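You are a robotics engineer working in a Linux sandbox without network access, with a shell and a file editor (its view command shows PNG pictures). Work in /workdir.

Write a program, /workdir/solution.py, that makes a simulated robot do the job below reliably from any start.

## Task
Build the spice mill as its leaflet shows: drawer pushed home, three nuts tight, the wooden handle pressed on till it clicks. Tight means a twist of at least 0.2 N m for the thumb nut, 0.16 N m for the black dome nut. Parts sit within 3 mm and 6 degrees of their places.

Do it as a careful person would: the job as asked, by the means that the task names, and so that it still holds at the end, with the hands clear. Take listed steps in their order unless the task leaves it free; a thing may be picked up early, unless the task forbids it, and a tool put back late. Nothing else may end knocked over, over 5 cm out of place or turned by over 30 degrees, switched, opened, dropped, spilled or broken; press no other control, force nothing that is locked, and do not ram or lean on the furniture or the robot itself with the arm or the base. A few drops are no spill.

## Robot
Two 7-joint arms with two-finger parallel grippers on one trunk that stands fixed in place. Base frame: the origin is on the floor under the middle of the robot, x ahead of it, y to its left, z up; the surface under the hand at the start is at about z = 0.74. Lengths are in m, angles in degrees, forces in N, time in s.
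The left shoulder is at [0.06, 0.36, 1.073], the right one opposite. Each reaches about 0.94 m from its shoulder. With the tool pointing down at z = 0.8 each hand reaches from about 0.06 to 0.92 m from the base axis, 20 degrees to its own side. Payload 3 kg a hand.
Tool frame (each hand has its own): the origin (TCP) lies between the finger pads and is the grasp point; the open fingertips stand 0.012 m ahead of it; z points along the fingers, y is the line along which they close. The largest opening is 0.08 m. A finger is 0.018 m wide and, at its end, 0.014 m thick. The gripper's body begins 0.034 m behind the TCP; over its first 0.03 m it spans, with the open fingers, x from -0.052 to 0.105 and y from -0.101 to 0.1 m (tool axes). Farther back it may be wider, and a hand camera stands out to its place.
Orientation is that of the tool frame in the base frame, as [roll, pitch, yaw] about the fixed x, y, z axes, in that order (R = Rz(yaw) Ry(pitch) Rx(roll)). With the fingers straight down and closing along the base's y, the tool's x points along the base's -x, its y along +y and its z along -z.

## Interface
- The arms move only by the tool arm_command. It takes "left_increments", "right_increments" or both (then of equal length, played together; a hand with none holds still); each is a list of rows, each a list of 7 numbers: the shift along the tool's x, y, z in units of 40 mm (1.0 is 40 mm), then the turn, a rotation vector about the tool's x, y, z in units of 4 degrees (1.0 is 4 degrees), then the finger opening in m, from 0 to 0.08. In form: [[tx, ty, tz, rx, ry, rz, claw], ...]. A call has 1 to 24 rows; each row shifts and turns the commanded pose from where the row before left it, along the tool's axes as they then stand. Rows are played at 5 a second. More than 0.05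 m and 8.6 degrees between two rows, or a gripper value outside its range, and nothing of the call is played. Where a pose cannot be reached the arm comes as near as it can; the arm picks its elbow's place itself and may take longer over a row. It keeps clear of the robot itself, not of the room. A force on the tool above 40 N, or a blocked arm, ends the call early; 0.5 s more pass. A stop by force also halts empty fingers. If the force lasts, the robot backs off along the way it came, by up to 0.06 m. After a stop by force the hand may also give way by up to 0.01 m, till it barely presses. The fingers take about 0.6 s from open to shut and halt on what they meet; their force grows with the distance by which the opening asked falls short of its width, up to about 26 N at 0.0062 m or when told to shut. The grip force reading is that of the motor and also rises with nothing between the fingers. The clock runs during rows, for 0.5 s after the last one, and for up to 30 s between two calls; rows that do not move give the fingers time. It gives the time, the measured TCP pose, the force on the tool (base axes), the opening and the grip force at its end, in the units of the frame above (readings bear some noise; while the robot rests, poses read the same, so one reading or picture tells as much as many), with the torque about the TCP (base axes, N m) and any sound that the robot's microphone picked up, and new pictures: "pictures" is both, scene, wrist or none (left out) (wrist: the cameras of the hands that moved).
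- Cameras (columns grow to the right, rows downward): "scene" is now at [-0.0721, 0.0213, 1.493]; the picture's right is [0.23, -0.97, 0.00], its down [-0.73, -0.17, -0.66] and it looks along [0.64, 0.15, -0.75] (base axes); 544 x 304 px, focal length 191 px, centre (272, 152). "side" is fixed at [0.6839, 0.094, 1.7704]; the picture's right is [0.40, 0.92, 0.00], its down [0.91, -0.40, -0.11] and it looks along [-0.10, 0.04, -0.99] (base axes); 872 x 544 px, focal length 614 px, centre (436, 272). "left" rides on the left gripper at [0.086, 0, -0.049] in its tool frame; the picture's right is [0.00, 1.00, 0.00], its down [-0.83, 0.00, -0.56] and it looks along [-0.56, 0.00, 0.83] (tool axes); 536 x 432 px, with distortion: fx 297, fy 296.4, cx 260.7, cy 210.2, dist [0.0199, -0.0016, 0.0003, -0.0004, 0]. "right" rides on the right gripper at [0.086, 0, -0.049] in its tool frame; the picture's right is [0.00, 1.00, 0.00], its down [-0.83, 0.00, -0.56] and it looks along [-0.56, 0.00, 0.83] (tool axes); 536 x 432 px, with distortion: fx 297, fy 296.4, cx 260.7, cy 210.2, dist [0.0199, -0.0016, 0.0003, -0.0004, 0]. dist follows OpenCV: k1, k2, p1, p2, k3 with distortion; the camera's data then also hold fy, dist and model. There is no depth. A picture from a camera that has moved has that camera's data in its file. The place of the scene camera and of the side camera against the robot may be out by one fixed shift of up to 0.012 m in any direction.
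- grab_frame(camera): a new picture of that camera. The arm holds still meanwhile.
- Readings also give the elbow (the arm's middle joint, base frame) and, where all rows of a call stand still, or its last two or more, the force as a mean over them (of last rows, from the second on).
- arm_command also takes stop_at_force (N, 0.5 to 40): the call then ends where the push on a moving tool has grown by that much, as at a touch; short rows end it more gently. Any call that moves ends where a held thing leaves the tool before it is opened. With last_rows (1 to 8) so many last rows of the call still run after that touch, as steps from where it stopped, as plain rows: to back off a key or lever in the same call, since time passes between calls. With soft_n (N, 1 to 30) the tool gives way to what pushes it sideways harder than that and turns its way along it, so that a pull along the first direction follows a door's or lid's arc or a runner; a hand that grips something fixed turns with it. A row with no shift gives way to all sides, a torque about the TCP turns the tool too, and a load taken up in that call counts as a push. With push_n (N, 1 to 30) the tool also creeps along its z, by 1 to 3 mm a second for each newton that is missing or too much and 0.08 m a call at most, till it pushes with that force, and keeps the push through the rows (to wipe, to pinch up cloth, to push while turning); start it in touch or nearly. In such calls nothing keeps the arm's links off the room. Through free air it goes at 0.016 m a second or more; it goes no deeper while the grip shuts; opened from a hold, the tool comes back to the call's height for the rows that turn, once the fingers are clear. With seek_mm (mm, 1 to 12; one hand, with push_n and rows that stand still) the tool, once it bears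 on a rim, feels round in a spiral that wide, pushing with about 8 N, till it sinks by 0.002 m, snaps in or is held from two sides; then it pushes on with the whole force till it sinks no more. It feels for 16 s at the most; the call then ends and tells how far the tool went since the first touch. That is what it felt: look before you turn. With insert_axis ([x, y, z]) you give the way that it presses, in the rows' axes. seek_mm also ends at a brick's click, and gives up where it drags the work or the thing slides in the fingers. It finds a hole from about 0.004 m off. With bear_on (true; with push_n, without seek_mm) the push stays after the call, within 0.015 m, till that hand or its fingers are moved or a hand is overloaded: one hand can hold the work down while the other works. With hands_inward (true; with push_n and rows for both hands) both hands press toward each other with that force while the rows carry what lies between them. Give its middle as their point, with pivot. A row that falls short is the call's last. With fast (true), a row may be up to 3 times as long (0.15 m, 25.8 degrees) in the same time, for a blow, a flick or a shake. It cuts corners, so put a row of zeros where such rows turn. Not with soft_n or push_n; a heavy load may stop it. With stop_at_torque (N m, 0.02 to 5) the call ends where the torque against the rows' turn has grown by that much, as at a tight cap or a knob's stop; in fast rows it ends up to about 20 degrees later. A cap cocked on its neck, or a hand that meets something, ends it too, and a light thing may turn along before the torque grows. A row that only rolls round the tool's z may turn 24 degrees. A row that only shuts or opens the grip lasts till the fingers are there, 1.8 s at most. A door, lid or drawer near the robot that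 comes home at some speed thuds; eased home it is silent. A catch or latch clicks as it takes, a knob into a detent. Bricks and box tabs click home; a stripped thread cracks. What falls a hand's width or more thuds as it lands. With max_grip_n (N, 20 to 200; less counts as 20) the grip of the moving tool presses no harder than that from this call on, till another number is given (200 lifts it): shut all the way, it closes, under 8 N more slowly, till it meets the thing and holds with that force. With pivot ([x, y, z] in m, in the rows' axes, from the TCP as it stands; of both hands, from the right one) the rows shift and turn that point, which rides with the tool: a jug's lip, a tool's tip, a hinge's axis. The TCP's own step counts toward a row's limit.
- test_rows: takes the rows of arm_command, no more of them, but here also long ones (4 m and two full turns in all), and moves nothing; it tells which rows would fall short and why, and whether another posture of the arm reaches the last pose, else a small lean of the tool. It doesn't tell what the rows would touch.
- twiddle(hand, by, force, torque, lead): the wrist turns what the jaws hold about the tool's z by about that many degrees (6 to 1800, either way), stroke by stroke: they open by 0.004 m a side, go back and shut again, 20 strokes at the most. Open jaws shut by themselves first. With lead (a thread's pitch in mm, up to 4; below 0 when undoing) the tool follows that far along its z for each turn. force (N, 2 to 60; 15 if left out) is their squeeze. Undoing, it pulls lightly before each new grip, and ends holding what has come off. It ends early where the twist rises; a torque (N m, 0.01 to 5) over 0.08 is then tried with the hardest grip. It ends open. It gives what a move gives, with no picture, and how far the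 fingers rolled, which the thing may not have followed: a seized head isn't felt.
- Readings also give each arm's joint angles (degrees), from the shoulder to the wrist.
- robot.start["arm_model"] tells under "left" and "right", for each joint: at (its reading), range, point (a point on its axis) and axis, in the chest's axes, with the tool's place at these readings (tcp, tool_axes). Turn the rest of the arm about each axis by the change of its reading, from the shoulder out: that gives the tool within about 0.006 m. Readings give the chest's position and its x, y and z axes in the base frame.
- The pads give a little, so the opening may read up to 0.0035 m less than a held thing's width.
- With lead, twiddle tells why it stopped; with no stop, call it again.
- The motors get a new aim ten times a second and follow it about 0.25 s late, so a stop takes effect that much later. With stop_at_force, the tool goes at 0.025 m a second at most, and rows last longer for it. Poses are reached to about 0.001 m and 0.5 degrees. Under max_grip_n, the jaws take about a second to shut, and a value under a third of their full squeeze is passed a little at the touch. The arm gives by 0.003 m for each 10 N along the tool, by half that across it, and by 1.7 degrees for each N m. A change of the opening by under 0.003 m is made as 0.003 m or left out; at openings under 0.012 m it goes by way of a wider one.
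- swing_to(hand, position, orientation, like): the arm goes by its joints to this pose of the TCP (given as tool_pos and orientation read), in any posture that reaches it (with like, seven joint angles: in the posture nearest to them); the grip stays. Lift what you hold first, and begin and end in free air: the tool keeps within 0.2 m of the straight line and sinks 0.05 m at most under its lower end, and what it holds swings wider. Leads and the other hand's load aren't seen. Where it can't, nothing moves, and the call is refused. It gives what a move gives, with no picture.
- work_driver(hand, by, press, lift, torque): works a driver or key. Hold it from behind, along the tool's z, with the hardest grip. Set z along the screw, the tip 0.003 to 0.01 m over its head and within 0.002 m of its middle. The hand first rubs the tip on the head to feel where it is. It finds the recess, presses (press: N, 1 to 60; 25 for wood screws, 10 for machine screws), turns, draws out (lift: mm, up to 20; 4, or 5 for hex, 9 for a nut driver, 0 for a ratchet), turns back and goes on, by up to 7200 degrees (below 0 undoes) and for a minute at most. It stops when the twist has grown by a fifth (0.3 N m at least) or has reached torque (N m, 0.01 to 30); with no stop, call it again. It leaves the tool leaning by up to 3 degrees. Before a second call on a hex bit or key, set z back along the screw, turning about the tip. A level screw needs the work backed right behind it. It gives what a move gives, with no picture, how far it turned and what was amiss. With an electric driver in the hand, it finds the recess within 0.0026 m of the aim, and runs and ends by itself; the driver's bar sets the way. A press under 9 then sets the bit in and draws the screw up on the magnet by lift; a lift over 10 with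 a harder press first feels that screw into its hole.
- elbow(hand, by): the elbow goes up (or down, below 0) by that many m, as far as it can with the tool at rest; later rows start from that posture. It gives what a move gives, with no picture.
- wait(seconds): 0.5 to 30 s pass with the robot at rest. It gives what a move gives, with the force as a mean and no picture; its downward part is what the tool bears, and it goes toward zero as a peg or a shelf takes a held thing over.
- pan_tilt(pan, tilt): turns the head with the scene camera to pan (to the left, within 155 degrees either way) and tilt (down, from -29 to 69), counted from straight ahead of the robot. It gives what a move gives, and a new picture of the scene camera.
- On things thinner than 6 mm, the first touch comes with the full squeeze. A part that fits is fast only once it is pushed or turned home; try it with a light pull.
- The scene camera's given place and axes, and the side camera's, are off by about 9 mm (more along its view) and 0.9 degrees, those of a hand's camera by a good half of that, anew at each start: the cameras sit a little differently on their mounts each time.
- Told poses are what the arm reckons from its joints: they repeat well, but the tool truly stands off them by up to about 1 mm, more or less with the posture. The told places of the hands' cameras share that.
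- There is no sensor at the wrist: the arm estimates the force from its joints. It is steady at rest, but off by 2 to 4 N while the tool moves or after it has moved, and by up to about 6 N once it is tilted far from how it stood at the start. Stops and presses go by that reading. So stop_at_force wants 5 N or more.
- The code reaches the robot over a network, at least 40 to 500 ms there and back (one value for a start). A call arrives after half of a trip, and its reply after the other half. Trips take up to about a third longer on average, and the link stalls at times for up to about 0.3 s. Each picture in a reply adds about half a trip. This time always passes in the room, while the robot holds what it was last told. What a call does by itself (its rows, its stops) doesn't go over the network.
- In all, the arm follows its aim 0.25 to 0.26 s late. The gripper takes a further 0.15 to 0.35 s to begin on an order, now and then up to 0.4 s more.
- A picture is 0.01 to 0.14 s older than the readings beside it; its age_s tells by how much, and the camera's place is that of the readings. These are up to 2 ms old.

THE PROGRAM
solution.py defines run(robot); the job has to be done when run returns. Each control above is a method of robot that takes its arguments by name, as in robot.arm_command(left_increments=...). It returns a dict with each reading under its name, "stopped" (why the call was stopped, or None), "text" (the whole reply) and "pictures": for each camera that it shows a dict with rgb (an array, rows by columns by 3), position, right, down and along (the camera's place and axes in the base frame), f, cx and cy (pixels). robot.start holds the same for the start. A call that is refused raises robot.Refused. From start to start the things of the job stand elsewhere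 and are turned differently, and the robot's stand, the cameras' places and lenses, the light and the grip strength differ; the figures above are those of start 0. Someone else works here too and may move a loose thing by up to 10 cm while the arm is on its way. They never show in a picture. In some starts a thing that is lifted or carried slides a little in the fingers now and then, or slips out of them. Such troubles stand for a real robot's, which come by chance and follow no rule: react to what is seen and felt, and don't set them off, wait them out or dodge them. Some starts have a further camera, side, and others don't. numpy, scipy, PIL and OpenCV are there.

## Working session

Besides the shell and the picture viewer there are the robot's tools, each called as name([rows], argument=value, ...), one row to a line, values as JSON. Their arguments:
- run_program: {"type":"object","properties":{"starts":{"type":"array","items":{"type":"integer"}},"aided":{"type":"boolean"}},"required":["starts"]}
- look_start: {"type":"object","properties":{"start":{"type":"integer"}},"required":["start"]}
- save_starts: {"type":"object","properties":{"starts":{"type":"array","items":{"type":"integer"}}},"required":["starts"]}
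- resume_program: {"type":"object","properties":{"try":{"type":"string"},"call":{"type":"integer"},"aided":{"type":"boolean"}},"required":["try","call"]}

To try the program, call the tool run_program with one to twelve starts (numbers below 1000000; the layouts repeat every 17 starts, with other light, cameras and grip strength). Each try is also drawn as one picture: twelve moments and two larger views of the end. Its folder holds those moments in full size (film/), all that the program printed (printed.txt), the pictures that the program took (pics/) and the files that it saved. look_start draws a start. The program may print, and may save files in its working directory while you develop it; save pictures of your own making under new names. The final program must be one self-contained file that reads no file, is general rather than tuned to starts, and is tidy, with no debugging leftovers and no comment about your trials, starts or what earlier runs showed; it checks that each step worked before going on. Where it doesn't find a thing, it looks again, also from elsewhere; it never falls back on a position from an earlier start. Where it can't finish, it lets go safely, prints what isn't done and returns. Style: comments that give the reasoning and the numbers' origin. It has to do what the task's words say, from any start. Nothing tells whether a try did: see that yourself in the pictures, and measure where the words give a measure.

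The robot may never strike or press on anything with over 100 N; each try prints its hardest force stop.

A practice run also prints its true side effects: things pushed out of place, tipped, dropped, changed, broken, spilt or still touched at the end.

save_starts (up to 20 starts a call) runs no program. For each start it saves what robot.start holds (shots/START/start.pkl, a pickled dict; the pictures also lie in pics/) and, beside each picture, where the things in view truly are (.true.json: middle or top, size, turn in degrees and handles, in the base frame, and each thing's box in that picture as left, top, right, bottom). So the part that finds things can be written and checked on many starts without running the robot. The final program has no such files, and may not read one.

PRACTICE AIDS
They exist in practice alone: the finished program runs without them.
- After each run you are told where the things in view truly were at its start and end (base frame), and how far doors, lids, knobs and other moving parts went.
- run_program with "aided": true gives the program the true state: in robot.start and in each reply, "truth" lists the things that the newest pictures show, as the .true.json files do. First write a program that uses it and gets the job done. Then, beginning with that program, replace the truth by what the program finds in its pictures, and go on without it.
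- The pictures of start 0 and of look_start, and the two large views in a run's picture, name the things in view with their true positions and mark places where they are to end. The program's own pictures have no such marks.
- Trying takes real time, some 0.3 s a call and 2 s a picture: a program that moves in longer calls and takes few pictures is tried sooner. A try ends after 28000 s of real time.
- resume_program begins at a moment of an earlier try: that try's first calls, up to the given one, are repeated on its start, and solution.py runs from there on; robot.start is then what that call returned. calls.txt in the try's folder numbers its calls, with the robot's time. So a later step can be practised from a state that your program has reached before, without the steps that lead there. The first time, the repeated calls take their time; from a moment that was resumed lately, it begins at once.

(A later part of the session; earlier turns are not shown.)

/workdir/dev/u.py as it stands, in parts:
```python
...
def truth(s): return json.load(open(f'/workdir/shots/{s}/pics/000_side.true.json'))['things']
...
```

```bash
cd /workdir; ls; ls dev src runs
```

```text
dev
pics
runs
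shots
solution.py
src
start0
tt.py
dev:
base0.py
cal.py
fit0.py
head0.py
k.py
kin0.py
m0.py
m1.py
parts0.py
plot.py
t1.py
t2.py
t3.py
t4.py
u.py

runs:
002_start3
003_start0
004_start4
005_start4
006_start4
007_start0
007_start1
007_start10
007_start2
007_start3
007_start5
007_start6
007_start7
007_start8
007_start9

src:
b_geom.py
c_shape.py
```

```bash
cd /workdir; cat dev/head0.py src/b_geom.py src/c_shape.py dev/kin0.py dev/t4.py
```

```text
import numpy as np, cv2, pickle
from numpy.linalg import inv, norm
from scipy.spatial.transform import Rotation
np.set_printoptions(suppress=True, linewidth=200)
# ---------------------------------------------------------------------------
# Poses are 4 x 4 matrices; lengths are in m and angles in degrees.
# ---------------------------------------------------------------------------

def turn(axis, angle):
    """Rotation about the axis 0, 1 or 2; an array of angles gives a stack."""
    a = np.radians(angle)
    i, j = (axis + 1) % 3, (axis + 2) % 3
    T = np.tile(np.eye(4), np.shape(a) + (1, 1))
    T[..., i, i] = T[..., j, j] = np.cos(a)
    T[..., j, i] = np.sin(a)
    T[..., i, j] = -np.sin(a)
    return T


def rx(angle):
    return turn(0, angle)


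def ry(angle):
    return turn(1, angle)


def rz(angle):
    return turn(2, angle)


def shift(x=0.0, y=0.0, z=0.0):
    T = np.eye(4)
    T[:3, 3] = x, y, z
    return T


def pose(position, rotation):
    T = shift(*position)
    T[:3, :3] = rotation
    return T


def twist(v):
    """The pose of a shift v[:3] with a rotation vector v[3:] (radians)."""
    return pose(v[:3], Rotation.from_rotvec(v[3:]).as_matrix())


def apply(T, points):
    return points @ np.swapaxes(T[..., :3, :3], -1, -2) + T[..., None, :3, 3]


def rotvec(T):
    return Rotation.from_matrix(T[:3, :3]).as_rotvec()


def angle_of(T):
    return np.degrees(norm(rotvec(T)))


def yaw_of(T):
    return np.degrees(np.arctan2(T[1, 0], T[0, 0]))


def tilt_of(T):
    return np.degrees(np.arccos(np.clip(T[2, 2], -1, 1)))


def wrap(angle, period=360):
    return (angle + period / 2) % period - period / 2


def unit(v):
    return v / np.maximum(norm(v, axis=-1, keepdims=True), 1e-12)


def between(A, B, share):
    """The pose part of the way from A to B, straight and turning evenly."""
    T = A @ twist(np.r_[0, 0, 0, share * rotvec(inv(A) @ B)])
    T[:3, 3] = A[:3, 3] + share * (B[:3, 3] - A[:3, 3])
    return T


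DOWN = ry(180)   # fingers down, closing along y, camera on the robot's side
# ---------------------------------------------------------------------------
# Shapes.  They are written in mm and serve both for finding a thing in a
# picture (edges, colours) and for keeping clear of it (distances).
# ---------------------------------------------------------------------------

def spread(a, b, step):
    """Evenly spaced points along the line from a to b."""
    n = max(1, int(round(norm(np.subtract(b, a)) / step)))
    return a + np.multiply.outer((np.arange(n) + 0.5) / n, np.subtract(b, a))


class Box:
    def __init__(self, x, y, z, colour=None):
        self.low, self.high = np.array([x, y, z], float).T * MM
        self.colour = colour

    def distance(self, p):
        d = np.maximum(self.low - p, p - self.high)
        return norm(np.maximum(d, 0), axis=-1) + np.minimum(d.max(-1), 0)

    def edges(self, step):
        """Rows of a point and the edge's direction there."""
        rows = []
        for axis in range(3):
            for side in product((False, True), repeat=2):
                a = np.where(np.insert(side, axis, False), self.high, self.low)
                b = np.where(np.insert(side, axis, True), self.high, self.low)
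                rows += [np.r_[p, unit(b - a)] for p in spread(a, b, step)]
        return np.array(rows)

    def skin(self, step):
        """Rows of a point, the outward normal and whether it is curved."""
        rows = []
        for axis, out in product(range(3), (-1, 1)):
            ticks = [spread([a], [b], step)[:, 0] for a, b in zip(self.low, self.high)]
            ticks[axis] = [self.high[axis] if out > 0 else self.low[axis]]
            rows += [np.r_[p, out * np.eye(3)[axis], 0] for p in product(*ticks)]
        return np.array(rows)


class Lathe:
    """A closed (radius, height) outline, counter-clockwise, turned about z."""

    def __init__(self, outline, colour=None, at=np.eye(4)):
        self.corners = np.array(outline, float) * MM
        self.sides = np.roll(self.corners, -1, 0) - self.corners
        self.colour, self.at = colour, at
        r, z = self.corners[:, 0].max(), self.corners[:, 1]
        hull = apply(at, np.array(list(product((-r, r), (-r, r), (z.min(), z.max())))))
        self.low, self.high = hull.min(0), hull.max(0)

    def distance(self, p):
        p = (p - self.at[:3, 3]) @ self.at[:3, :3]
        r, z = np.hypot(p[..., 0], p[..., 1]), p[..., 2]
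        nearest, inside = np.full(r.shape, np.inf), np.zeros(r.shape, bool)
        for (r0, z0), (dr, dz) in zip(self.corners, self.sides):
            if r0 == 0 and dr == 0:
                continue
            t = np.clip(((r - r0) * dr + (z - z0) * dz) / (dr * dr + dz * dz), 0, 1)
            nearest = np.minimum(nearest, np.hypot(r - r0 - t * dr, z - z0 - t * dz))
            if dz:
                inside ^= ((z > z0) != (z > z0 + dz)) & (r < r0 + (z - z0) * dr / dz)
        return np.where(inside, -nearest, nearest)

    def ring(self, r, z, direction, count):
        R = (self.at @ rz((np.arange(count) + 0.5) * 360 / count))[:, :3]
        return np.c_[R @ [r, 0, z, 1], R @ np.r_[direction, 0]]

    def edges(self, step):
        way = unit(self.sides)
        sharp = (way * np.roll(way, 1, 0)).sum(1) < np.cos(np.radians(32))
        return np.vstack([self.ring(r, z, [0, 1, 0], max(16, int(2 * np.pi * r / step)))
                          for r, z in self.corners[sharp] if r > 0])

    def skin(self, step, count=None):
        rows = [self.ring(r, z, unit(np.array([side[1], 0, -side[0]])),
                          count or max(4, int(2 * np.pi * r / step)))
                for corner, side in zip(self.corners, self.sides)
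                for r, z in spread(corner, corner + side, step) if r > 0]
        rows = np.vstack(rows)
        return np.c_[rows, np.abs(rows[:, 3:] @ self.at[:3, 2]) < 0.95]


def rod(radius, z0, z1, colour=None, at=np.eye(4)):
    return Lathe([(0, z0), (radius, z0), (radius, z1), (0, z1)], colour, at)


def tube(bore, radius, z0, z1, colour):
    return Lathe([(bore, z0), (radius, z0), (radius, z1), (bore, z1)], colour)


class Shape:
    """Solids less cuts, with sample points on the edges and on the skin."""

    def __init__(self, solids, cuts=(), step=2):
        self.solids, self.cuts, self.step = solids, cuts, step * MM
        self.low = np.min([s.low for s in solids], 0)
        self.high = np.max([s.high for s in solids], 0)
        self.middle, self.radius = (self.low + self.high) / 2, norm(self.high - self.low) / 2

    def distance(self, p, within=0.03):
        """Signed distance of points; all that is farther reads as `within`."""
        d = np.full(p.shape[:-1], within)
        for solid in self.solids:
            near = ((p > solid.low - within) & (p < solid.high + within)).all(-1)
            if near.any():
                d[near] = np.minimum(d[near], solid.distance(p[near]))
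        for cut in self.cuts:
            near = ((p > cut.low) & (p < cut.high)).all(-1)
            if near.any():
                d[near] = np.maximum(d[near], -cut.distance(p[near]))
        return d

    @cached_property
    def edges(self):
        """Of the eight points round a real edge, an odd number of pairs is solid."""
        rows = np.vstack([s.edges(self.step) for s in [*self.solids, *self.cuts]])
        u = unit(np.cross(rows[:, 3:], [0.31, 0.53, 0.79]))
        v = np.cross(rows[:, 3:], u)
        a = np.radians(np.arange(0, 360, 7.5))[:, None, None]
        solid = (self.distance(rows[:, :3] + 0.2 * MM * (np.cos(a) * u + np.sin(a) * v), MM) < 0).mean(0)
        return rows[(solid > 0.05) & (solid < 0.95) & (np.abs(solid - 0.5) > 0.06)]

    def exposed(self, rows):
        out = 0.2 * MM * rows[:, 3:6]
        return (self.distance(rows[:, :3] + out, MM) > 0) & (self.distance(rows[:, :3] - out, MM) < 0)

    @cached_property
    def curved(self):
        """Points and normals all round the curved faces, for their outlines."""
        rows = [s.skin(self.step, 60) for s in self.solids if isinstance(s, Lathe)]
        rows = np.vstack(rows + [np.zeros((0, 7))])
        return rows[(rows[:, 6] > 0) & self.exposed(rows), :6]

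    @cached_property
    def skin(self):
        """Rows of a point, its normal and the number of its colour."""
        rows = []
        for solid in self.solids:
            rows.append(solid.skin(2 * self.step))
            rows[-1][:, 6] = list(COLOURS).index(solid.colour) if solid.colour else -1
        rows = np.vstack(rows)
        return rows[self.exposed(rows)]
SIGN = {'left': np.array([-1,1,-1,1,-1,1,-1.]), 'right': np.ones(7)}
SH = {'left': np.array([.06,.36,1.073]), 'right': np.array([.06,-.36,1.073])}
RANGE = np.array([[-164,164],[-99,99],[-164,164],[6,174],[-164,164],[-33,179],[-209,119.]])
UPPER=np.array([.0825,0,.316]); FORE=np.array([-.0825,0,.384])
def frames(h,q):
    q=np.asarray(q)*SIGN[h]
    f2=shift(*SH[h])@rz(q[...,0])@ry(q[...,1])
    f3=f2@rz(q[...,2])@shift(*UPPER)
    f4=f3@ry(q[...,3])
    f5=f4@shift(*FORE)@rz(q[...,4])
    f6=f5@ry(q[...,5])@shift(-.088)
    return f2,f3,f4,f5,f6,f6@rz(q[...,6])@shift(z=.207)
def postures(h,T,step=3):
    sg=SIGN[h]
    q7=np.arange(RANGE[6,0],RANGE[6,1],step)*sg[6]
    F=T@shift(z=-.207)@rz(-q7)@shift(.088)
    v=F[:,:3,3]-SH[h]; w=np.einsum('nji,nj->ni',F[:,:3,:3],v)
    a,b=norm(UPPER),norm(FORE)
    with np.errstate(invalid='ignore'):
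        q4=np.degrees(np.arccos(((v*v).sum(1)-a*a-b*b)/(2*a*b))+np.arctan2(UPPER[0],UPPER[2])-np.arctan2(FORE[0],FORE[2]))
        u=ry(-q4)[:,:3,:3]@UPPER+FORE
        half=np.degrees(np.arccos(u[:,2]/np.hypot(w[:,0],w[:,2])))
    out=[]
    for s in (1,-1):
        q6=np.degrees(np.arctan2(-w[:,0],w[:,2]))+s*half
        m=np.einsum('nij,nj->ni',ry(q6)[:,:3,:3],w)
        q5=180-np.degrees(np.arctan2(m[:,1],m[:,0]))
        R=F@ry(-q6)@rz(-q5)@ry(-q4)
        for t in (1,-1):
            q=np.stack([np.degrees(np.arctan2(t*R[:,1,2],t*R[:,0,2])),t*np.degrees(np.arccos(np.clip(R[:,2,2],-1,1))),np.degrees(np.arctan2(t*R[:,2,1],-t*R[:,2,0])),q4,q5,q6,q7],1)*sg
            mid=RANGE.mean(1); out.append(mid+wrap(q-mid))
    q=np.concatenate(out)
    return q[((q>RANGE[:,0]+3)&(q<RANGE[:,1]-3)).all(1)]
def best(h,T):
    q=postures(h,T)
    if not len(q): return None
    f=frames(h,q); c=(q[:,2]/40)**2+(q[:,4]/90)**2+(q[:,0]/80)**2
    if h=='left': c+=np.maximum(0,f[1][:,1,3]-.36)*200
    return q[np.argmin(c)]
class B2:
    def __init__(s,robot): s.r=robot; s.last=robot.start; s.claw={'left':.08,'right':.08}
    def T(s,h): return pose(s.last[h+'_tool_pos'],Rotation.from_euler('xyz',s.last[h+'_orientation'],degrees=True).as_matrix())
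    def swing(s,h,T):
        q=best(h,T); t0=s.last['t']
        s.last=s.r.swing_to(hand=h,position=list(T[:3,3]),orientation=list(Rotation.from_matrix(T[:3,:3]).as_euler('xyz',degrees=True)),like=list(q))
        E=inv(T)@s.T(h)
        print('swing',h,np.round(q),np.round(np.array(s.last[h+'_joint angles'])-q),np.round(E[:3,3]*1e3,1),round(angle_of(E),2),round(s.last['t']-t0,1),s.last['stopped'])
    def line(s,h,T,claw=None,step=.02,ang=6,hold=0,**kw):
        A=s.T(h); n=int(max(1,np.ceil(norm(T[:3,3]-A[:3,3])/step),np.ceil(angle_of(inv(A)@T)/ang)))
        if claw is not None: s.claw[h]=claw
        P=[between(A,T,i/n) for i in range(n+1)]+[T]*hold
        rows=[list((inv(a)@b)[:3,3]/.04)+list(np.degrees(rotvec(inv(a)@b))/4)+[s.claw[h]] for a,b in zip(P,P[1:])]
        for i in range(0,len(rows),24):
            s.last=s.r.arm_command(**{h+'_increments':rows[i:i+24]},**kw)
            if s.last['stopped']: break
        E=inv(T)@s.T(h); L=s.last
        print('line',h,L[h+'_joint angles'],np.round(E[:3,3]*1e3,1),round(angle_of(E),2),L[h+'_contact_force'],L[h+'_ft_torque'],L[h+'_gripper_width'],L[h+'_finger_force'],L['stopped'])
        return L
    def grip(s,h,w,**kw):
        s.claw[h]=w; s.last=L=s.r.arm_command(**{h+'_increments':[[0]*6+[w]]},**kw)
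        print('grip',w,L[h+'_gripper_width'],L[h+'_finger_force'],L[h+'_contact_force'],L['stopped'])
    def shot(s,cam,name):
        r=s.r.grab_frame(camera=cam); pic=r['pictures'][cam]
        pickle.dump(dict(pic=pic,truth=r.get('truth'),last={k:v for k,v in s.last.items() if k!='pictures'}),open(f'{name}.pkl','wb'))
        return r
def viewT(target,dist,zen,az):
    R=rz(az)@ry(-(zen-34.1))@DOWN
    return pose(np.array(target)-R[:3,:3]@(np.array([-.5605,0,.828])*dist+[.086,0,-.049]),R[:3,:3])
def tp(T,name,k=0):
    t=[t for t in T if t['name']==name][k]; return shift(*t['centre'][:2],.74)@rz(t['yaw'])
def camT(x,y,z,zen,az): return viewT([x,y,z],0,zen,az)
SURV={'left':[(.36,.32,1.1,12,0),(.44,.32,1.1,12,0),(.52,.32,1.1,12,0),(.60,.32,1.1,12,0),(.67,.32,1.1,20,0),(.62,.24,1.1,22,-80),(.54,.24,1.1,22,-80),(.46,.24,1.1,22,-80),(.56,.2,1.08,20,-170)],
 'right':[(.36,-.1,1.1,12,0),(.44,-.1,1.1,12,0),(.52,-.1,1.1,12,0),(.60,-.1,1.1,12,0),(.67,-.1,1.1,22,0),(.62,-.06,1.1,25,70),(.54,-.06,1.1,25,70),(.46,-.06,1.1,25,70),(.58,-.02,1.08,20,170)]}
def run(robot):
    b=B2(robot); out=[]
    b.swing('right',shift(.4,-.4,1.12)@DOWN)
    for h in SURV:
        for i,a in enumerate(SURV[h]):
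            b.swing(h,camT(*a)); r=robot.grab_frame(camera=h); out.append((h,r['pictures'][h],r[h+'_tool_pos'],r[h+'_orientation']))
        b.swing(h,shift(.35,.35 if h=='left' else -.4,1.15)@DOWN)
        b.grip(h,0); b.grip(h,.08)
    pickle.dump(out,open('survey.pkl','wb'))
    print('\n'*2000)
```

```bash
cd /workdir; cat dev/u.py dev/cal.py dev/m0.py dev/fit0.py dev/parts0.py; cat dev/t3.py
```

```text
import numpy as np, pickle, cv2, json
def ray(pic,u,v):
    x=(u-pic['cx'])/pic['f']; y=(v-pic['cy'])/pic.get('fy',pic['f'])
    if 'dist' in pic:
        K=np.array([[pic['f'],0,pic['cx']],[0,pic['fy'],pic['cy']],[0,0,1]])
        x,y=cv2.undistortPoints(np.array([[[u,v]]],float),K,np.array(pic['dist'],float)).ravel()
    return np.array(pic['right'])*x+np.array(pic['down'])*y+np.array(pic['along'])
def onz(pic,u,v,z):
    d=ray(pic,u,v); p=np.array(pic['position']); return p+d*(z-p[2])/d[2]
def start(s): return pickle.load(open(f'/workdir/shots/{s}/start.pkl','rb'))
def montage(ims, path, cols=3, gain=1.0):
    h=max(i.shape[0] for i in ims); w=max(i.shape[1] for i in ims)
    rows=(len(ims)+cols-1)//cols
    M=np.zeros((rows*h,cols*w,3),np.uint8)
    for k,i in enumerate(ims):
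        if i.ndim==2: i=np.dstack([i]*3)
        M[(k//cols)*h:(k//cols)*h+i.shape[0],(k%cols)*w:(k%cols)*w+i.shape[1]]=np.clip(i*float(gain),0,255)
    cv2.imwrite(path,M[...,::-1])
def ld(p): return pickle.load(open(p,'rb'))
def truth(s): return json.load(open(f'/workdir/shots/{s}/pics/000_side.true.json'))['things']
def offset(s):
    b=[t for t in truth(s) if t['name']=='brass post']; b=max(b,key=lambda t:t['centre'][1])
    return np.array(b['centre'][:2])-[0.5,-0.319]
exec(open('head0.py').read()); exec(open('../src/b_geom.py').read())
from u import ld,montage
from scipy.optimize import least_squares
import time,sys
class View:
    def __init__(s,pic):
        s.rgb=pic['rgb']; R=np.c_[pic['right'],pic['down'],pic['along']]
        s.told=pose(pic['position'],Rotation.from_matrix(R).as_matrix()); s.T=s.told
        s.K=np.array([[pic['f'],0,pic['cx']],[0,pic.get('fy',pic['f']),pic['cy']],[0,0,1]]); s.dist=np.array(pic.get('dist',np.zeros(5)),float)
    def project(s,P,T=None):
        c=apply(inv(s.T if T is None else T),P); z=np.maximum(c[...,2],1e-3); x=c[...,0]/z; y=c[...,1]/z
        r=np.minimum(x*x+y*y,3); k1,k2,p1,p2,k3=s.dist; g=1+r*(k1+r*(k2+r*k3))
        return np.stack([s.K[0,0]*(x*g+2*p1*x*y+p2*(r+2*x*x))+s.K[0,2]+PO,s.K[1,1]*(y*g+p1*(r+2*y*y)+2*p2*x*y)+s.K[1,2]+PO],-1)
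    def rays(s,uv):
        n=cv2.undistortPoints(np.reshape(uv-PO,(-1,1,2)).astype(float),s.K,s.dist)[:,0]; return np.c_[n,np.ones(len(n))]
PO=0
def onplane(T,rays,z):
    d=rays@T[:3,:3].T; return T[:3,3]+d*((z-T[2,3])/d[:,2])[:,None]
def ortho(v,z,res=.001):
    X,Y=np.meshgrid(np.arange(.25,.85,res),np.arange(-.4,.55,res),indexing='ij')
    uv=v.project(np.stack([X,Y,X*0+z],-1)).astype(np.float32)
    g=np.log(v.rgb.astype(np.float32).sum(2)+20); m=np.ones(g.shape,np.float32); m[300:]=0
    g=cv2.remap(g,uv,None,cv2.INTER_LINEAR); m=cv2.remap(m,uv,None,cv2.INTER_NEAREST)
    g=cv2.GaussianBlur(g,(0,0),1)-cv2.GaussianBlur(g,(0,0),8)
    m=cv2.erode(m,np.ones((25,25)),borderValue=0)
    return (128+127*np.tanh(g/.08)).astype(np.uint8),m.astype(np.uint8)
def calib(V,rounds=3,verbose=True):
    x=np.zeros(7)
    for rnd in range(rounds):
        z=.74+x[6]
        O=[ortho(v,z) for v in V]; M=[]
        for i in range(len(V)):
            for j in range(i):
                m=O[i][1]&O[j][1]
                if m.sum()<2000: continue
                p=cv2.goodFeaturesToTrack(O[i][0],300,.005,10,mask=m,blockSize=15)
                kw=dict(winSize=(25,25),maxLevel=2 if rnd==0 else 0)
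                q,st,_=cv2.calcOpticalFlowPyrLK(O[i][0],O[j][0],p,None,**kw)
                r,st2,_=cv2.calcOpticalFlowPyrLK(O[j][0],O[i][0],q,None,**kw)
                p,q,r=p[:,0],q[:,0],r[:,0]
                cc=np.array([cv2.matchTemplate(cv2.getRectSubPix(O[i][0],(25,25),tuple(a)),cv2.getRectSubPix(O[j][0],(25,25),tuple(b)),cv2.TM_CCOEFF_NORMED)[0,0] for a,b in zip(p,q)])
                ok=(norm(p-r,axis=1)<.5)&(cc>.8)&(norm(p-q,axis=1)<20)
                w=lambda a:np.c_[.25+a[:,1]*.001,-.4+a[:,0]*.001,np.full(len(a),z)]
                if ok.sum()>3: M.append((i,j,V[i].rays(V[i].project(w(p[ok]))),V[j].rays(V[j].project(w(q[ok])))))
        def res(y):
            D=twist(y[:6]); E=y[7:].reshape(-1,6); T=[v.told@D@twist(e) for v,e in zip(V,E)]
            o=[]
            for i,j,a,b in M:
                c=apply(inv(T[j]),onplane(T[i],a,.74+y[6])); o.append(((c[:,:2]/c[:,2:]-b[:,:2])*297).ravel())
            e=np.concatenate(o)/.3; e=e/(1+e*e/sc**2)**(.25 if rnd==0 else .45)
            return np.r_[e,(E/[.0003,.0003,.0003,.0005,.0005,.0005]).ravel()*3,y[:7]/.01]
        sc=3 if rnd==0 else 2
        S=least_squares(res,np.r_[x,np.zeros(6*len(V))],x_scale=.001)
        x=S.x[:7]
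        for v,e in zip(V,S.x[7:].reshape(-1,6)): v.T=v.told@twist(x[:6])@twist(e)
        if verbose: print(np.round(x[:3]*1e3,2),np.round(np.degrees(x[3:6]),2),round(x[6]*1e3,2),len(S.fun)//2,round(np.median(np.abs(S.fun))*.3,3))
    if verbose: print(np.round(S.x[7:].reshape(-1,6)*[1e3,1e3,1e3,57,57,57],2))
    return x,O
if __name__=='__main__':
  for PO in (0,-.5):
    for h in('left','right'):
        V=[View(ld(f'../runs/005_start4/cal_{h}{i}.pkl')['pic']) for i in range(6)]
        t=time.time(); x,O=calib(V); print(h,PO,time.time()-t)
  montage([o[0]*o[1] for o in O[:4]],'../pics/a.png',2)
from cal import *
MOUNT={'left':[-5.36,-0.32,0.83,0.03,0.17,0.33],'right':[-2.82,1.78,0.66,0.37,-0.05,-0.02]}
def V4(n,run='004'):
    h='right' if n[:2] in('dr','ba','wa','cr') or n=='case_end2' or 'right' in n else 'left'
    v=View(ld(f'../runs/{run}_start4/{n}.pkl')['pic']); m=np.array(MOUNT[h]); v.T=v.told@twist(np.r_[m[:3]/1e3,np.radians(m[3:])]); return v
def slab(v,o,ex,ey,xr,yr,S,step=10,gain=1.5):
    X,Y=np.meshgrid(np.arange(xr[0],xr[1],1/S),np.arange(yr[1],yr[0],-1/S))
    uv=v.project(np.array(o)+(X[...,None]*np.array(ex)+Y[...,None]*np.array(ey))/1e3).astype(np.float32)
    im=np.clip(cv2.remap(v.rgb,uv,None,cv2.INTER_CUBIC)*gain,0,255).astype(np.uint8); ov=im.copy()
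    for x in range(-200,200,step):
        u=int(round((x-xr[0])*S)); cv2.line(ov,(u,0),(u,9999),(0,255,255),1); cv2.putText(im,str(x),(u+1,im.shape[0]-3),0,.35,(255,255,255))
        w=int(round((yr[1]-x)*S)); cv2.line(ov,(0,w),(9999,w),(0,255,255),1); cv2.putText(im,str(x),(1,w-1),0,.35,(255,255,255))
    return cv2.addWeighted(im,.75,ov,.25,0)
def prof(v,o,*a,**k):
    d=np.array(o)-v.T[:3,3]; ex=unit(np.array([d[1],-d[0],0])); return slab(v,o,ex,[0,0,1],*a,**k)
if __name__=='__main__':
    C=shift(.484,.02,.74)@rz(-120); ex,ey,ez=C[:3,:3].T; o=C[:3,3]
    montage([prof(V4('sp_side'),[.445,.212,.74],(-25,25),(-3,110),7,5),
     prof(V4('sp_low','005'),[.569,.223,.74],(-50,50),(-5,50),7,5),
     slab(V4('case_side'),o,ex,ez,(-85,85),(40,130),4.5),
     slab(V4('case_end2'),o+ex*.078,ey,ez,(-65,65),(-5,80),6),],'../pics/a.png',2)
from m0 import *
exec(open('parts0.py').read()); exec(open('../src/c_shape.py').read())
def visible(P,eye,things):
    d=eye-P; L=norm(d,axis=1,keepdims=True); d=d/L; ok=np.ones(len(P),bool)
    t=np.r_[.8,1.5,np.arange(2.5,20,1.5),np.arange(20,150,3)]*MM
    Q=P[:,None]+d[:,None]*t[:,None]
    for sh,T in things: ok&=(sh.distance(apply(inv(T),Q.reshape(-1,3)),.1*MM).reshape(len(P),-1)>-.03*MM).all(1)
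    return ok
def samples(sh,T,v):
    eye=apply(inv(T),v.T[None,:3,3])[0]
    c=sh.curved; w=unit(eye-c[:,:3]); k=np.abs((w*c[:,3:]).sum(1))<.0524*norm(np.cross(w,c[:,3:]),axis=1)
    rows=np.vstack([sh.edges,np.c_[c[k,:3],unit(np.cross(w[k],c[k,3:]))]])
    return rows[visible(rows[:,:3],eye,[(sh,np.eye(4))])]
def overlay(v,sh,T,S=4,size=500):
    r=samples(sh,T,v); uv=v.project(apply(T,r[:,:3])); c=(uv.min(0)+uv.max(0))/2; S=size/(np.ptp(uv,axis=0).max()+20)
    M=np.array([[S,0,size/2-S*c[0]],[0,S,size/2-S*c[1]]]); im=np.clip(cv2.warpAffine(v.rgb,M,(size,size),flags=cv2.INTER_CUBIC)*1.5,0,255).astype(np.uint8)
    for p in uv@M[:,:2].T+M[:,2]: cv2.circle(im,tuple(np.round(p*16).astype(int)),14,(0,255,255),-1,shift=4)
    return im[::-1,::-1].copy()
def peaks(v,sh,T,L):
    r=samples(sh,T,v); P=apply(T,r[:,:3]); uv=v.project(P); t=v.project(P+r[:,3:]@T[:3,:3].T*1e-4)-uv
    k=(norm(t,axis=1)>.04)&(uv>8).all(1)&(uv<[527,423]).all(1); uv,t=uv[k],unit(t[k]); n=t[:,::-1]*[1,-1]
    s=np.arange(-L-1,L+1.01,.25); im=cv2.GaussianBlur(v.rgb.astype(np.float32),(0,0),.7)
    p=sum(cv2.remap(im,(uv[:,None]+n[:,None]*s[:,None]+t[:,None]*o).astype(np.float32),None,cv2.INTER_CUBIC) for o in(-1.5,0,1.5))/3
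    g=norm(p[:,6:]-p[:,:-6],axis=2)/(p[:,3:-3].mean(2)+30); s=s[3:-3]
    j=np.argmax(g*np.exp(-.5*(s/L)**2),1); ii=np.arange(len(j)); ok=(g[ii,j]>.08)&(j>0)&(j<len(s)-1)
    return np.flatnonzero(k)[ok],(uv+n*s[j][:,None])[ok],n[ok],np.minimum(g[ii,j],.3)[ok]/.3
def measure(make,dims,T,views,dof=(0,1),Ls=(5,4,3,2,2,1.5),free=None):
    names=list(dims) if free is None else free; dims=dict(dims)
    for L in Ls:
        sh=make(**dims); A=[];b=[]
        for v in views:
            r=samples(sh,T,v); k,uv,n,w=peaks(v,sh,T,L); P=r[k,:3]; u0=v.project(apply(T,P)); e=((uv-u0)*n).sum(1); J=[]
            for a in dof: J.append(((v.project(apply(shift(*T[:3,3])@twist(np.eye(6)[a]*(1e-5 if a<3 else 1e-4))@shift(*-T[:3,3])@T,P))-u0)*n).sum(1)/.01)
            from scipy.spatial import cKDTree
            for nm in names:
                s2=make(**{**dims,nm:dims[nm]+.002}); allp=np.vstack([s2.edges[:,:3],s2.curved[:,:3]]); d,i=cKDTree(allp).query(P)
                J.append(np.where(d<1e-5,((v.project(apply(T,allp[i]))-u0)*n).sum(1)/.002,0))
            w=w/np.sqrt(1+(e/(L/3))**2); A.append(np.array(J).T*w[:,None]); b.append(e*w)
        A=np.vstack(A); b=np.concatenate(b); x=np.linalg.solve(A.T@A+np.eye(A.shape[1])*2,A.T@b)
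        d=np.zeros(6); d[list(dof)]=x[:len(dof)]; T=shift(*T[:3,3])@twist(d*[1e-3,1e-3,1e-3,1e-2,1e-2,1e-2])@shift(*-T[:3,3])@T
        for nm,y in zip(names,x[len(dof):]): dims[nm]+=y
    print(make.__name__,np.round(T[:3,3]*1e3,1),round(yaw_of(T),1),round(tilt_of(T),1),{k:round(float(y),2) for k,y in dims.items()},round(float(np.median(np.abs(b))),2))
    return [overlay(v,make(**dims),T,size=400) for v in views]
MM=.001
from itertools import product
from functools import cached_property
COLOURS=dict.fromkeys('walnut black steel iron copper brass nylon red beech'.split())
def show(b,h,*names):
    r=b.r.grab_frame(camera='side')
    for t in r['truth']:
        if t['name'] in names: print('   TRUE',t['name'],t['centre'],t['yaw'],t['tilt'])
def run(robot):
    b=B2(robot); TR=robot.start['truth']
    C=tp(TR,'mill case')
    G=C@shift(.064,0,.095)@rz(90)@DOWN
    b.swing('right',shift(z=.08)@G); b.grip('right',.03); b.line('right',G,hold=2); b.grip('right',0); 
    print(robot.wait(seconds=1)['right_contact_force'])
    for z in (.004,.01,.02,.04):
        b.line('right',shift(z=z)@G,step=.003,hold=3); show(b,'right','mill case')
    b.shot('right','lift')
    G2=shift(-.09,.03,0)@G@rz(-50)
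    b.line('right',shift(z=.04)@G2,step=.008,ang=4,hold=2); show(b,'right','mill case')
    b.line('right',G2,step=.003,hold=2,stop_at_force=10); show(b,'right','mill case')
    b.grip('right',.03); b.line('right',shift(z=.1)@b.T('right')); show(b,'right','mill case')
    b.swing('right',shift(.4,-.4,1.1)@DOWN)
    H=shift(*tp(TR,'copper hopper')[:3,3])
    for tilt,r,z in ((0,.0445,.0485),(20,.0435,.0425),(30,.043,.040)):
        G=H@shift(0,-r,z)@rx(tilt)@DOWN
        print('tilt',tilt)
        b.swing('left',shift(z=.1)@G); b.grip('left',.02); b.line('left',G@shift(z=-.03),hold=1); b.line('left',G,step=.005,hold=2,stop_at_force=8); b.grip('left',0); show(b,'left','copper hopper')
        b.line('left',shift(z=.05)@G,step=.005,hold=2); show(b,'left','copper hopper'); b.shot('left',f'hop{tilt}')
        b.line('left',shift(z=.001)@G,step=.005,hold=2,stop_at_force=8); b.grip('left',.02); b.line('left',G@shift(z=-.03)); b.line('left',shift(z=.1)@G)
        r=b.r.grab_frame(camera='left'); H=shift(*tp(r['truth'],'copper hopper')[:3,3])
```

View /workdir/start0/pics/000_side.png

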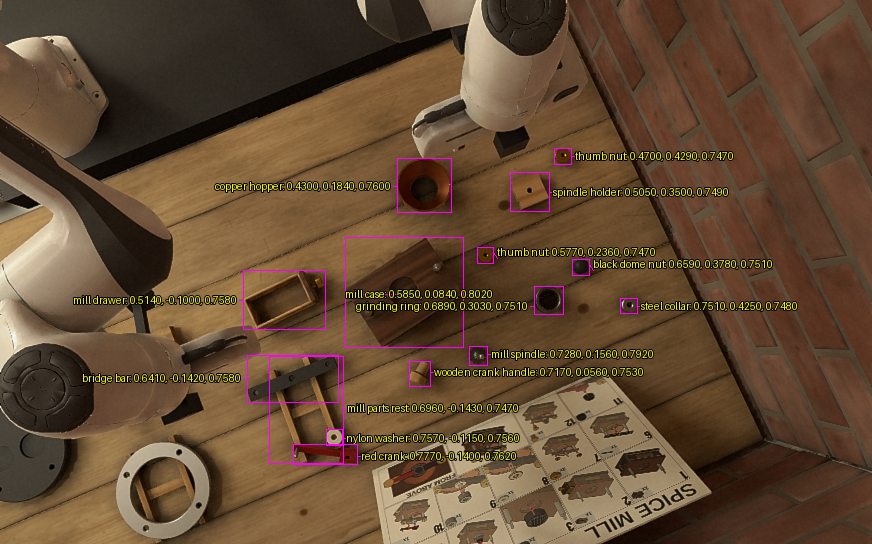

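```bash
cd /workdir/dev; python -c "
from u import *
for t in truth(4): print({k:v for k,v in t.items() if k!='box'})
"; cat ../runs/006_start4/printed.txt | head -30; head -5 ../runs/006_start4/calls.txt
```

```text
{'name': 'mill case', 'centre': [0.484, 0.02, 0.802], 'size': [0.156, 0.11, 0.125], 'yaw': -120.0, 'tilt': 0, 'foot_top_z': [0.74, 0.865]}
{'name': 'mill drawer', 'centre': [0.44, -0.174, 0.758], 'size': [0.129, 0.056, 0.036], 'yaw': -59.0, 'tilt': 0, 'foot_top_z': [0.74, 0.776]}
{'name': 'grinding ring', 'centre': [0.623, 0.046, 0.751], 'size': [0.046, 0.046, 0.022], 'yaw': -143.0, 'tilt': 0, 'foot_top_z': [0.74, 0.762]}
{'name': 'mill spindle', 'centre': [0.445, 0.212, 0.792], 'size': [0.031, 0.031, 0.105], 'yaw': -26.0, 'tilt': 0, 'foot_top_z': [0.74, 0.845]}
{'name': 'copper hopper', 'centre': [0.569, 0.223, 0.76], 'size': [0.092, 0.09, 0.04], 'yaw': -116.0, 'tilt': 0, 'foot_top_z': [0.74, 0.78]}
{'name': 'bridge bar', 'centre': [0.616, -0.161, 0.758], 'size': [0.152, 0.022, 0.008], 'yaw': -81.0, 'tilt': 0, 'foot_top_z': [0.754, 0.762]}
{'name': 'nylon washer', 'centre': [0.725, -0.115, 0.756], 'size': [0.026, 0.026, 0.004], 'yaw': -81.0, 'tilt': 0, 'foot_top_z': [0.754, 0.758]}
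{'name': 'steel collar', 'centre': [0.724, 0.455, 0.748], 'size': [0.025, 0.025, 0.016], 'yaw': -14.0, 'tilt': 0, 'foot_top_z': [0.74, 0.756]}
{'name': 'red crank', 'centre': [0.784, -0.188, 0.751], 'size': [0.103, 0.024, 0.022], 'yaw': -120.0, 'tilt': 0, 'foot_top_z': [0.74, 0.762]}
{'name': 'thumb nut', 'centre': [0.642, 0.329, 0.747], 'size': [0.027, 0.027, 0.015], 'yaw': -89.0, 'tilt': 0, 'foot_top_z': [0.74, 0.755]}
{'name': 'thumb nut', 'centre': [0.75, 0.015, 0.747], 'size': [0.027, 0.027, 0.015], 'yaw': -37.0, 'tilt': 0, 'foot_top_z': [0.74, 0.755]}
{'name': 'black dome nut', 'centre': [0.67, 0.402, 0.751], 'size': [0.026, 0.026, 0.022], 'yaw': -59.0, 'tilt': 0, 'foot_top_z': [0.74, 0.762]}
{'name': 'wooden crank handle', 'centre': [0.702, 0.098, 0.753], 'size': [0.028, 0.028, 0.036], 'yaw': 118.0, 'tilt': 78, 'foot_top_z': [0.735, 0.77]}
{'name': 'spindle holder', 'centre': [0.505, 0.35, 0.749], 'size': [0.05, 0.05, 0.018], 'yaw': -90.0, 'tilt': 0, 'foot_top_z': [0.74, 0.758]}
{'name': 'brass post', 'centre': [0.5, -0.319, 0.787], 'size': [0.014, 0.014, 0.073], 'yaw': -90.0, 'tilt': 0, 'foot_top_z': [0.75, 0.823]}
{'name': 'mill parts rest', 'centre': [0.67, -0.153, 0.747], 'size': [0.07, 0.16, 0.014], 'yaw': -81.0, 'tilt': 0, 'foot_top_z': [0.74, 0.754]}
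swing right [ 37.   7.   3. 135.  -1.  38.  70.] [-0. -0.  0. -0.  0.  0.  0.] [ 0.   0.  -0.3] 0.33 1.9 None
grip 0.03 0.0301 0.0 [-1.8, 0.9, 1.3] None
line right [36.8, 17.9, 2.6, 135.5, -1.6, 26.8, 70.8] [-0.2 -0.1  0.4] 0.17 [-1.5, -0.3, 0.7] [0.05, -0.11, -0.03] 0.0301 0.2 None
grip 0 0.012 42.1 [-2.6, 2.4, 0.0] None
[-2.5, 2.4, 0.6]
line right [36.7, 17.7, 2.6, 135.8, -1.6, 26.5, 70.5] [-0.2 -0.8  3.9] 0.33 [-0.5, 2.7, -12.2] [-0.19, -0.04, -0.04] 0.012 41.8 None
   TRUE mill case [0.483, 0.019, 0.803] -119.0 0
line right [36.9, 16.0, 2.6, 135.3, -1.8, 29.5, 71.1] [ 0.1 -0.5 -3.8] 0.81 [-2.0, -0.5, -13.8] [-0.85, 0.4, -0.17] 0.0132 42.3 None
   TRUE mill case [0.482, 0.016, 0.81] -119.0 6
line right [36.4, 14.9, 3.1, 136.1, -0.8, 28.4, 70.1] [ 0.6  0.6 -0.1] 0.73 [-0.8, -0.3, -17.7] [-0.84, 0.41, -0.23] 0.0145 42.2 None
   TRUE mill case [0.481, 0.016, 0.813] -119.0 8
line right [36.6, 12.2, 2.9, 135.9, -1.8, 31.7, 71.1] [-0.7 -0.  -0.2] 0.41 [-1.2, -0.1, -17.1] [-1.1, 0.53, -0.15] 0.0145 41.8 None
   TRUE mill case [0.481, 0.014, 0.832] -119.0 9
line right [36.7, 6.8, 12.5, 144.4, -2.9, 28.8, 31.9] [-0.2 -0.4  0.1] 0.35 [-1.3, 0.4, -17.5] [-1.08, -0.48, 0.04] 0.0149 42.4 None
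   TRUE mill case [0.342, 0.048, 0.831] -69.0 10
line right [37.3, 10.3, 11.5, 144.1, -4.6, 25.8, 32.7] [ -0.5  -0.9 -17.7] 0.1 [-1.9, 0.4, -16.5] [-1.09, -0.53, -0.18] 0.0139 42.2 stopped in row 10 (right hand): the force on the tool changed by as much as was asked; the commanded pose now lies on the row's line, as far along as the tool got
   TRUE mill case [0.341, 0.049, 0.811] -68.0 7
grip 0.03 0.03 1.1 [-0.2, -0.1, 0.4] None
line right [36.5, -3.6, 13.1, 142.3, 1.3, 41.2, 28.4] [0.3 0.2 1.8] 0.14 [-1.0, 0.7, 1.8] [-0.23, -0.01, -0.13] 0.0298 0.0 None
   TRUE mill case [0.342, 0.046, 0.802] -68.0 0
swing right [ -4. -39.  -3. 150.  -2.  68.  -5.] [ 0. -0. -0.  0.  0. -0. -0.] [ 0.5  0.2 -0.4] 0.41 3.0 None
tilt 0
swing left [ 12.  15.   8. 129.  -3.  36.  22.] [-2.  0.  2. -0. -1.  0.  1.] [ 0.1  0.  -0.1] 0.25 1.9 None
grip 0.02 0.0196 0.1 [0.2, 1.0, -2.0] None
line left [11.3, 24.0, 7.7, 128.7, -7.2, 27.8, 24.6] [-0.4  0.4 -0.2] 0.36 [-0.4, 0.9, -1.0] [-0.11, -0.02, -0.09] 0.0196 0.0 None
line left [11.6, 28.2, 7.2, 128.0, -7.7, 24.2, 24.9] [ 0.2 -0.5 -0.6] 0.24 [0.2, -0.2, -1.3] [-0.01, 0.1, -0.03] 0.0196 0.0 None
grip 0 0.0056 41.8 [-0.1, -0.9, 2.0] None
   TRUE copper hopper [0.569, 0.219, 0.76] -117.0 0
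line left [11.4, 26.8, 7.5, 128.4, -7.4, 25.1, 24.7] [ 0.4 -0.3 40.1] 0.22 [0.9, 1.0, -3.2] [-0.08, 0.13, -0.1] 0.0 32.3 stopped in row 3 (left hand): the held thing left the tool; the commanded pose is now the measured one
   TRUE copper hopper [0.571, 0.227, 0.76] -117.0 0
1 1.9 s swing_to
2 4.0 s arm_command
3 6.5 s arm_command
4 8.0 s arm_command
5 10.0 s wait
```

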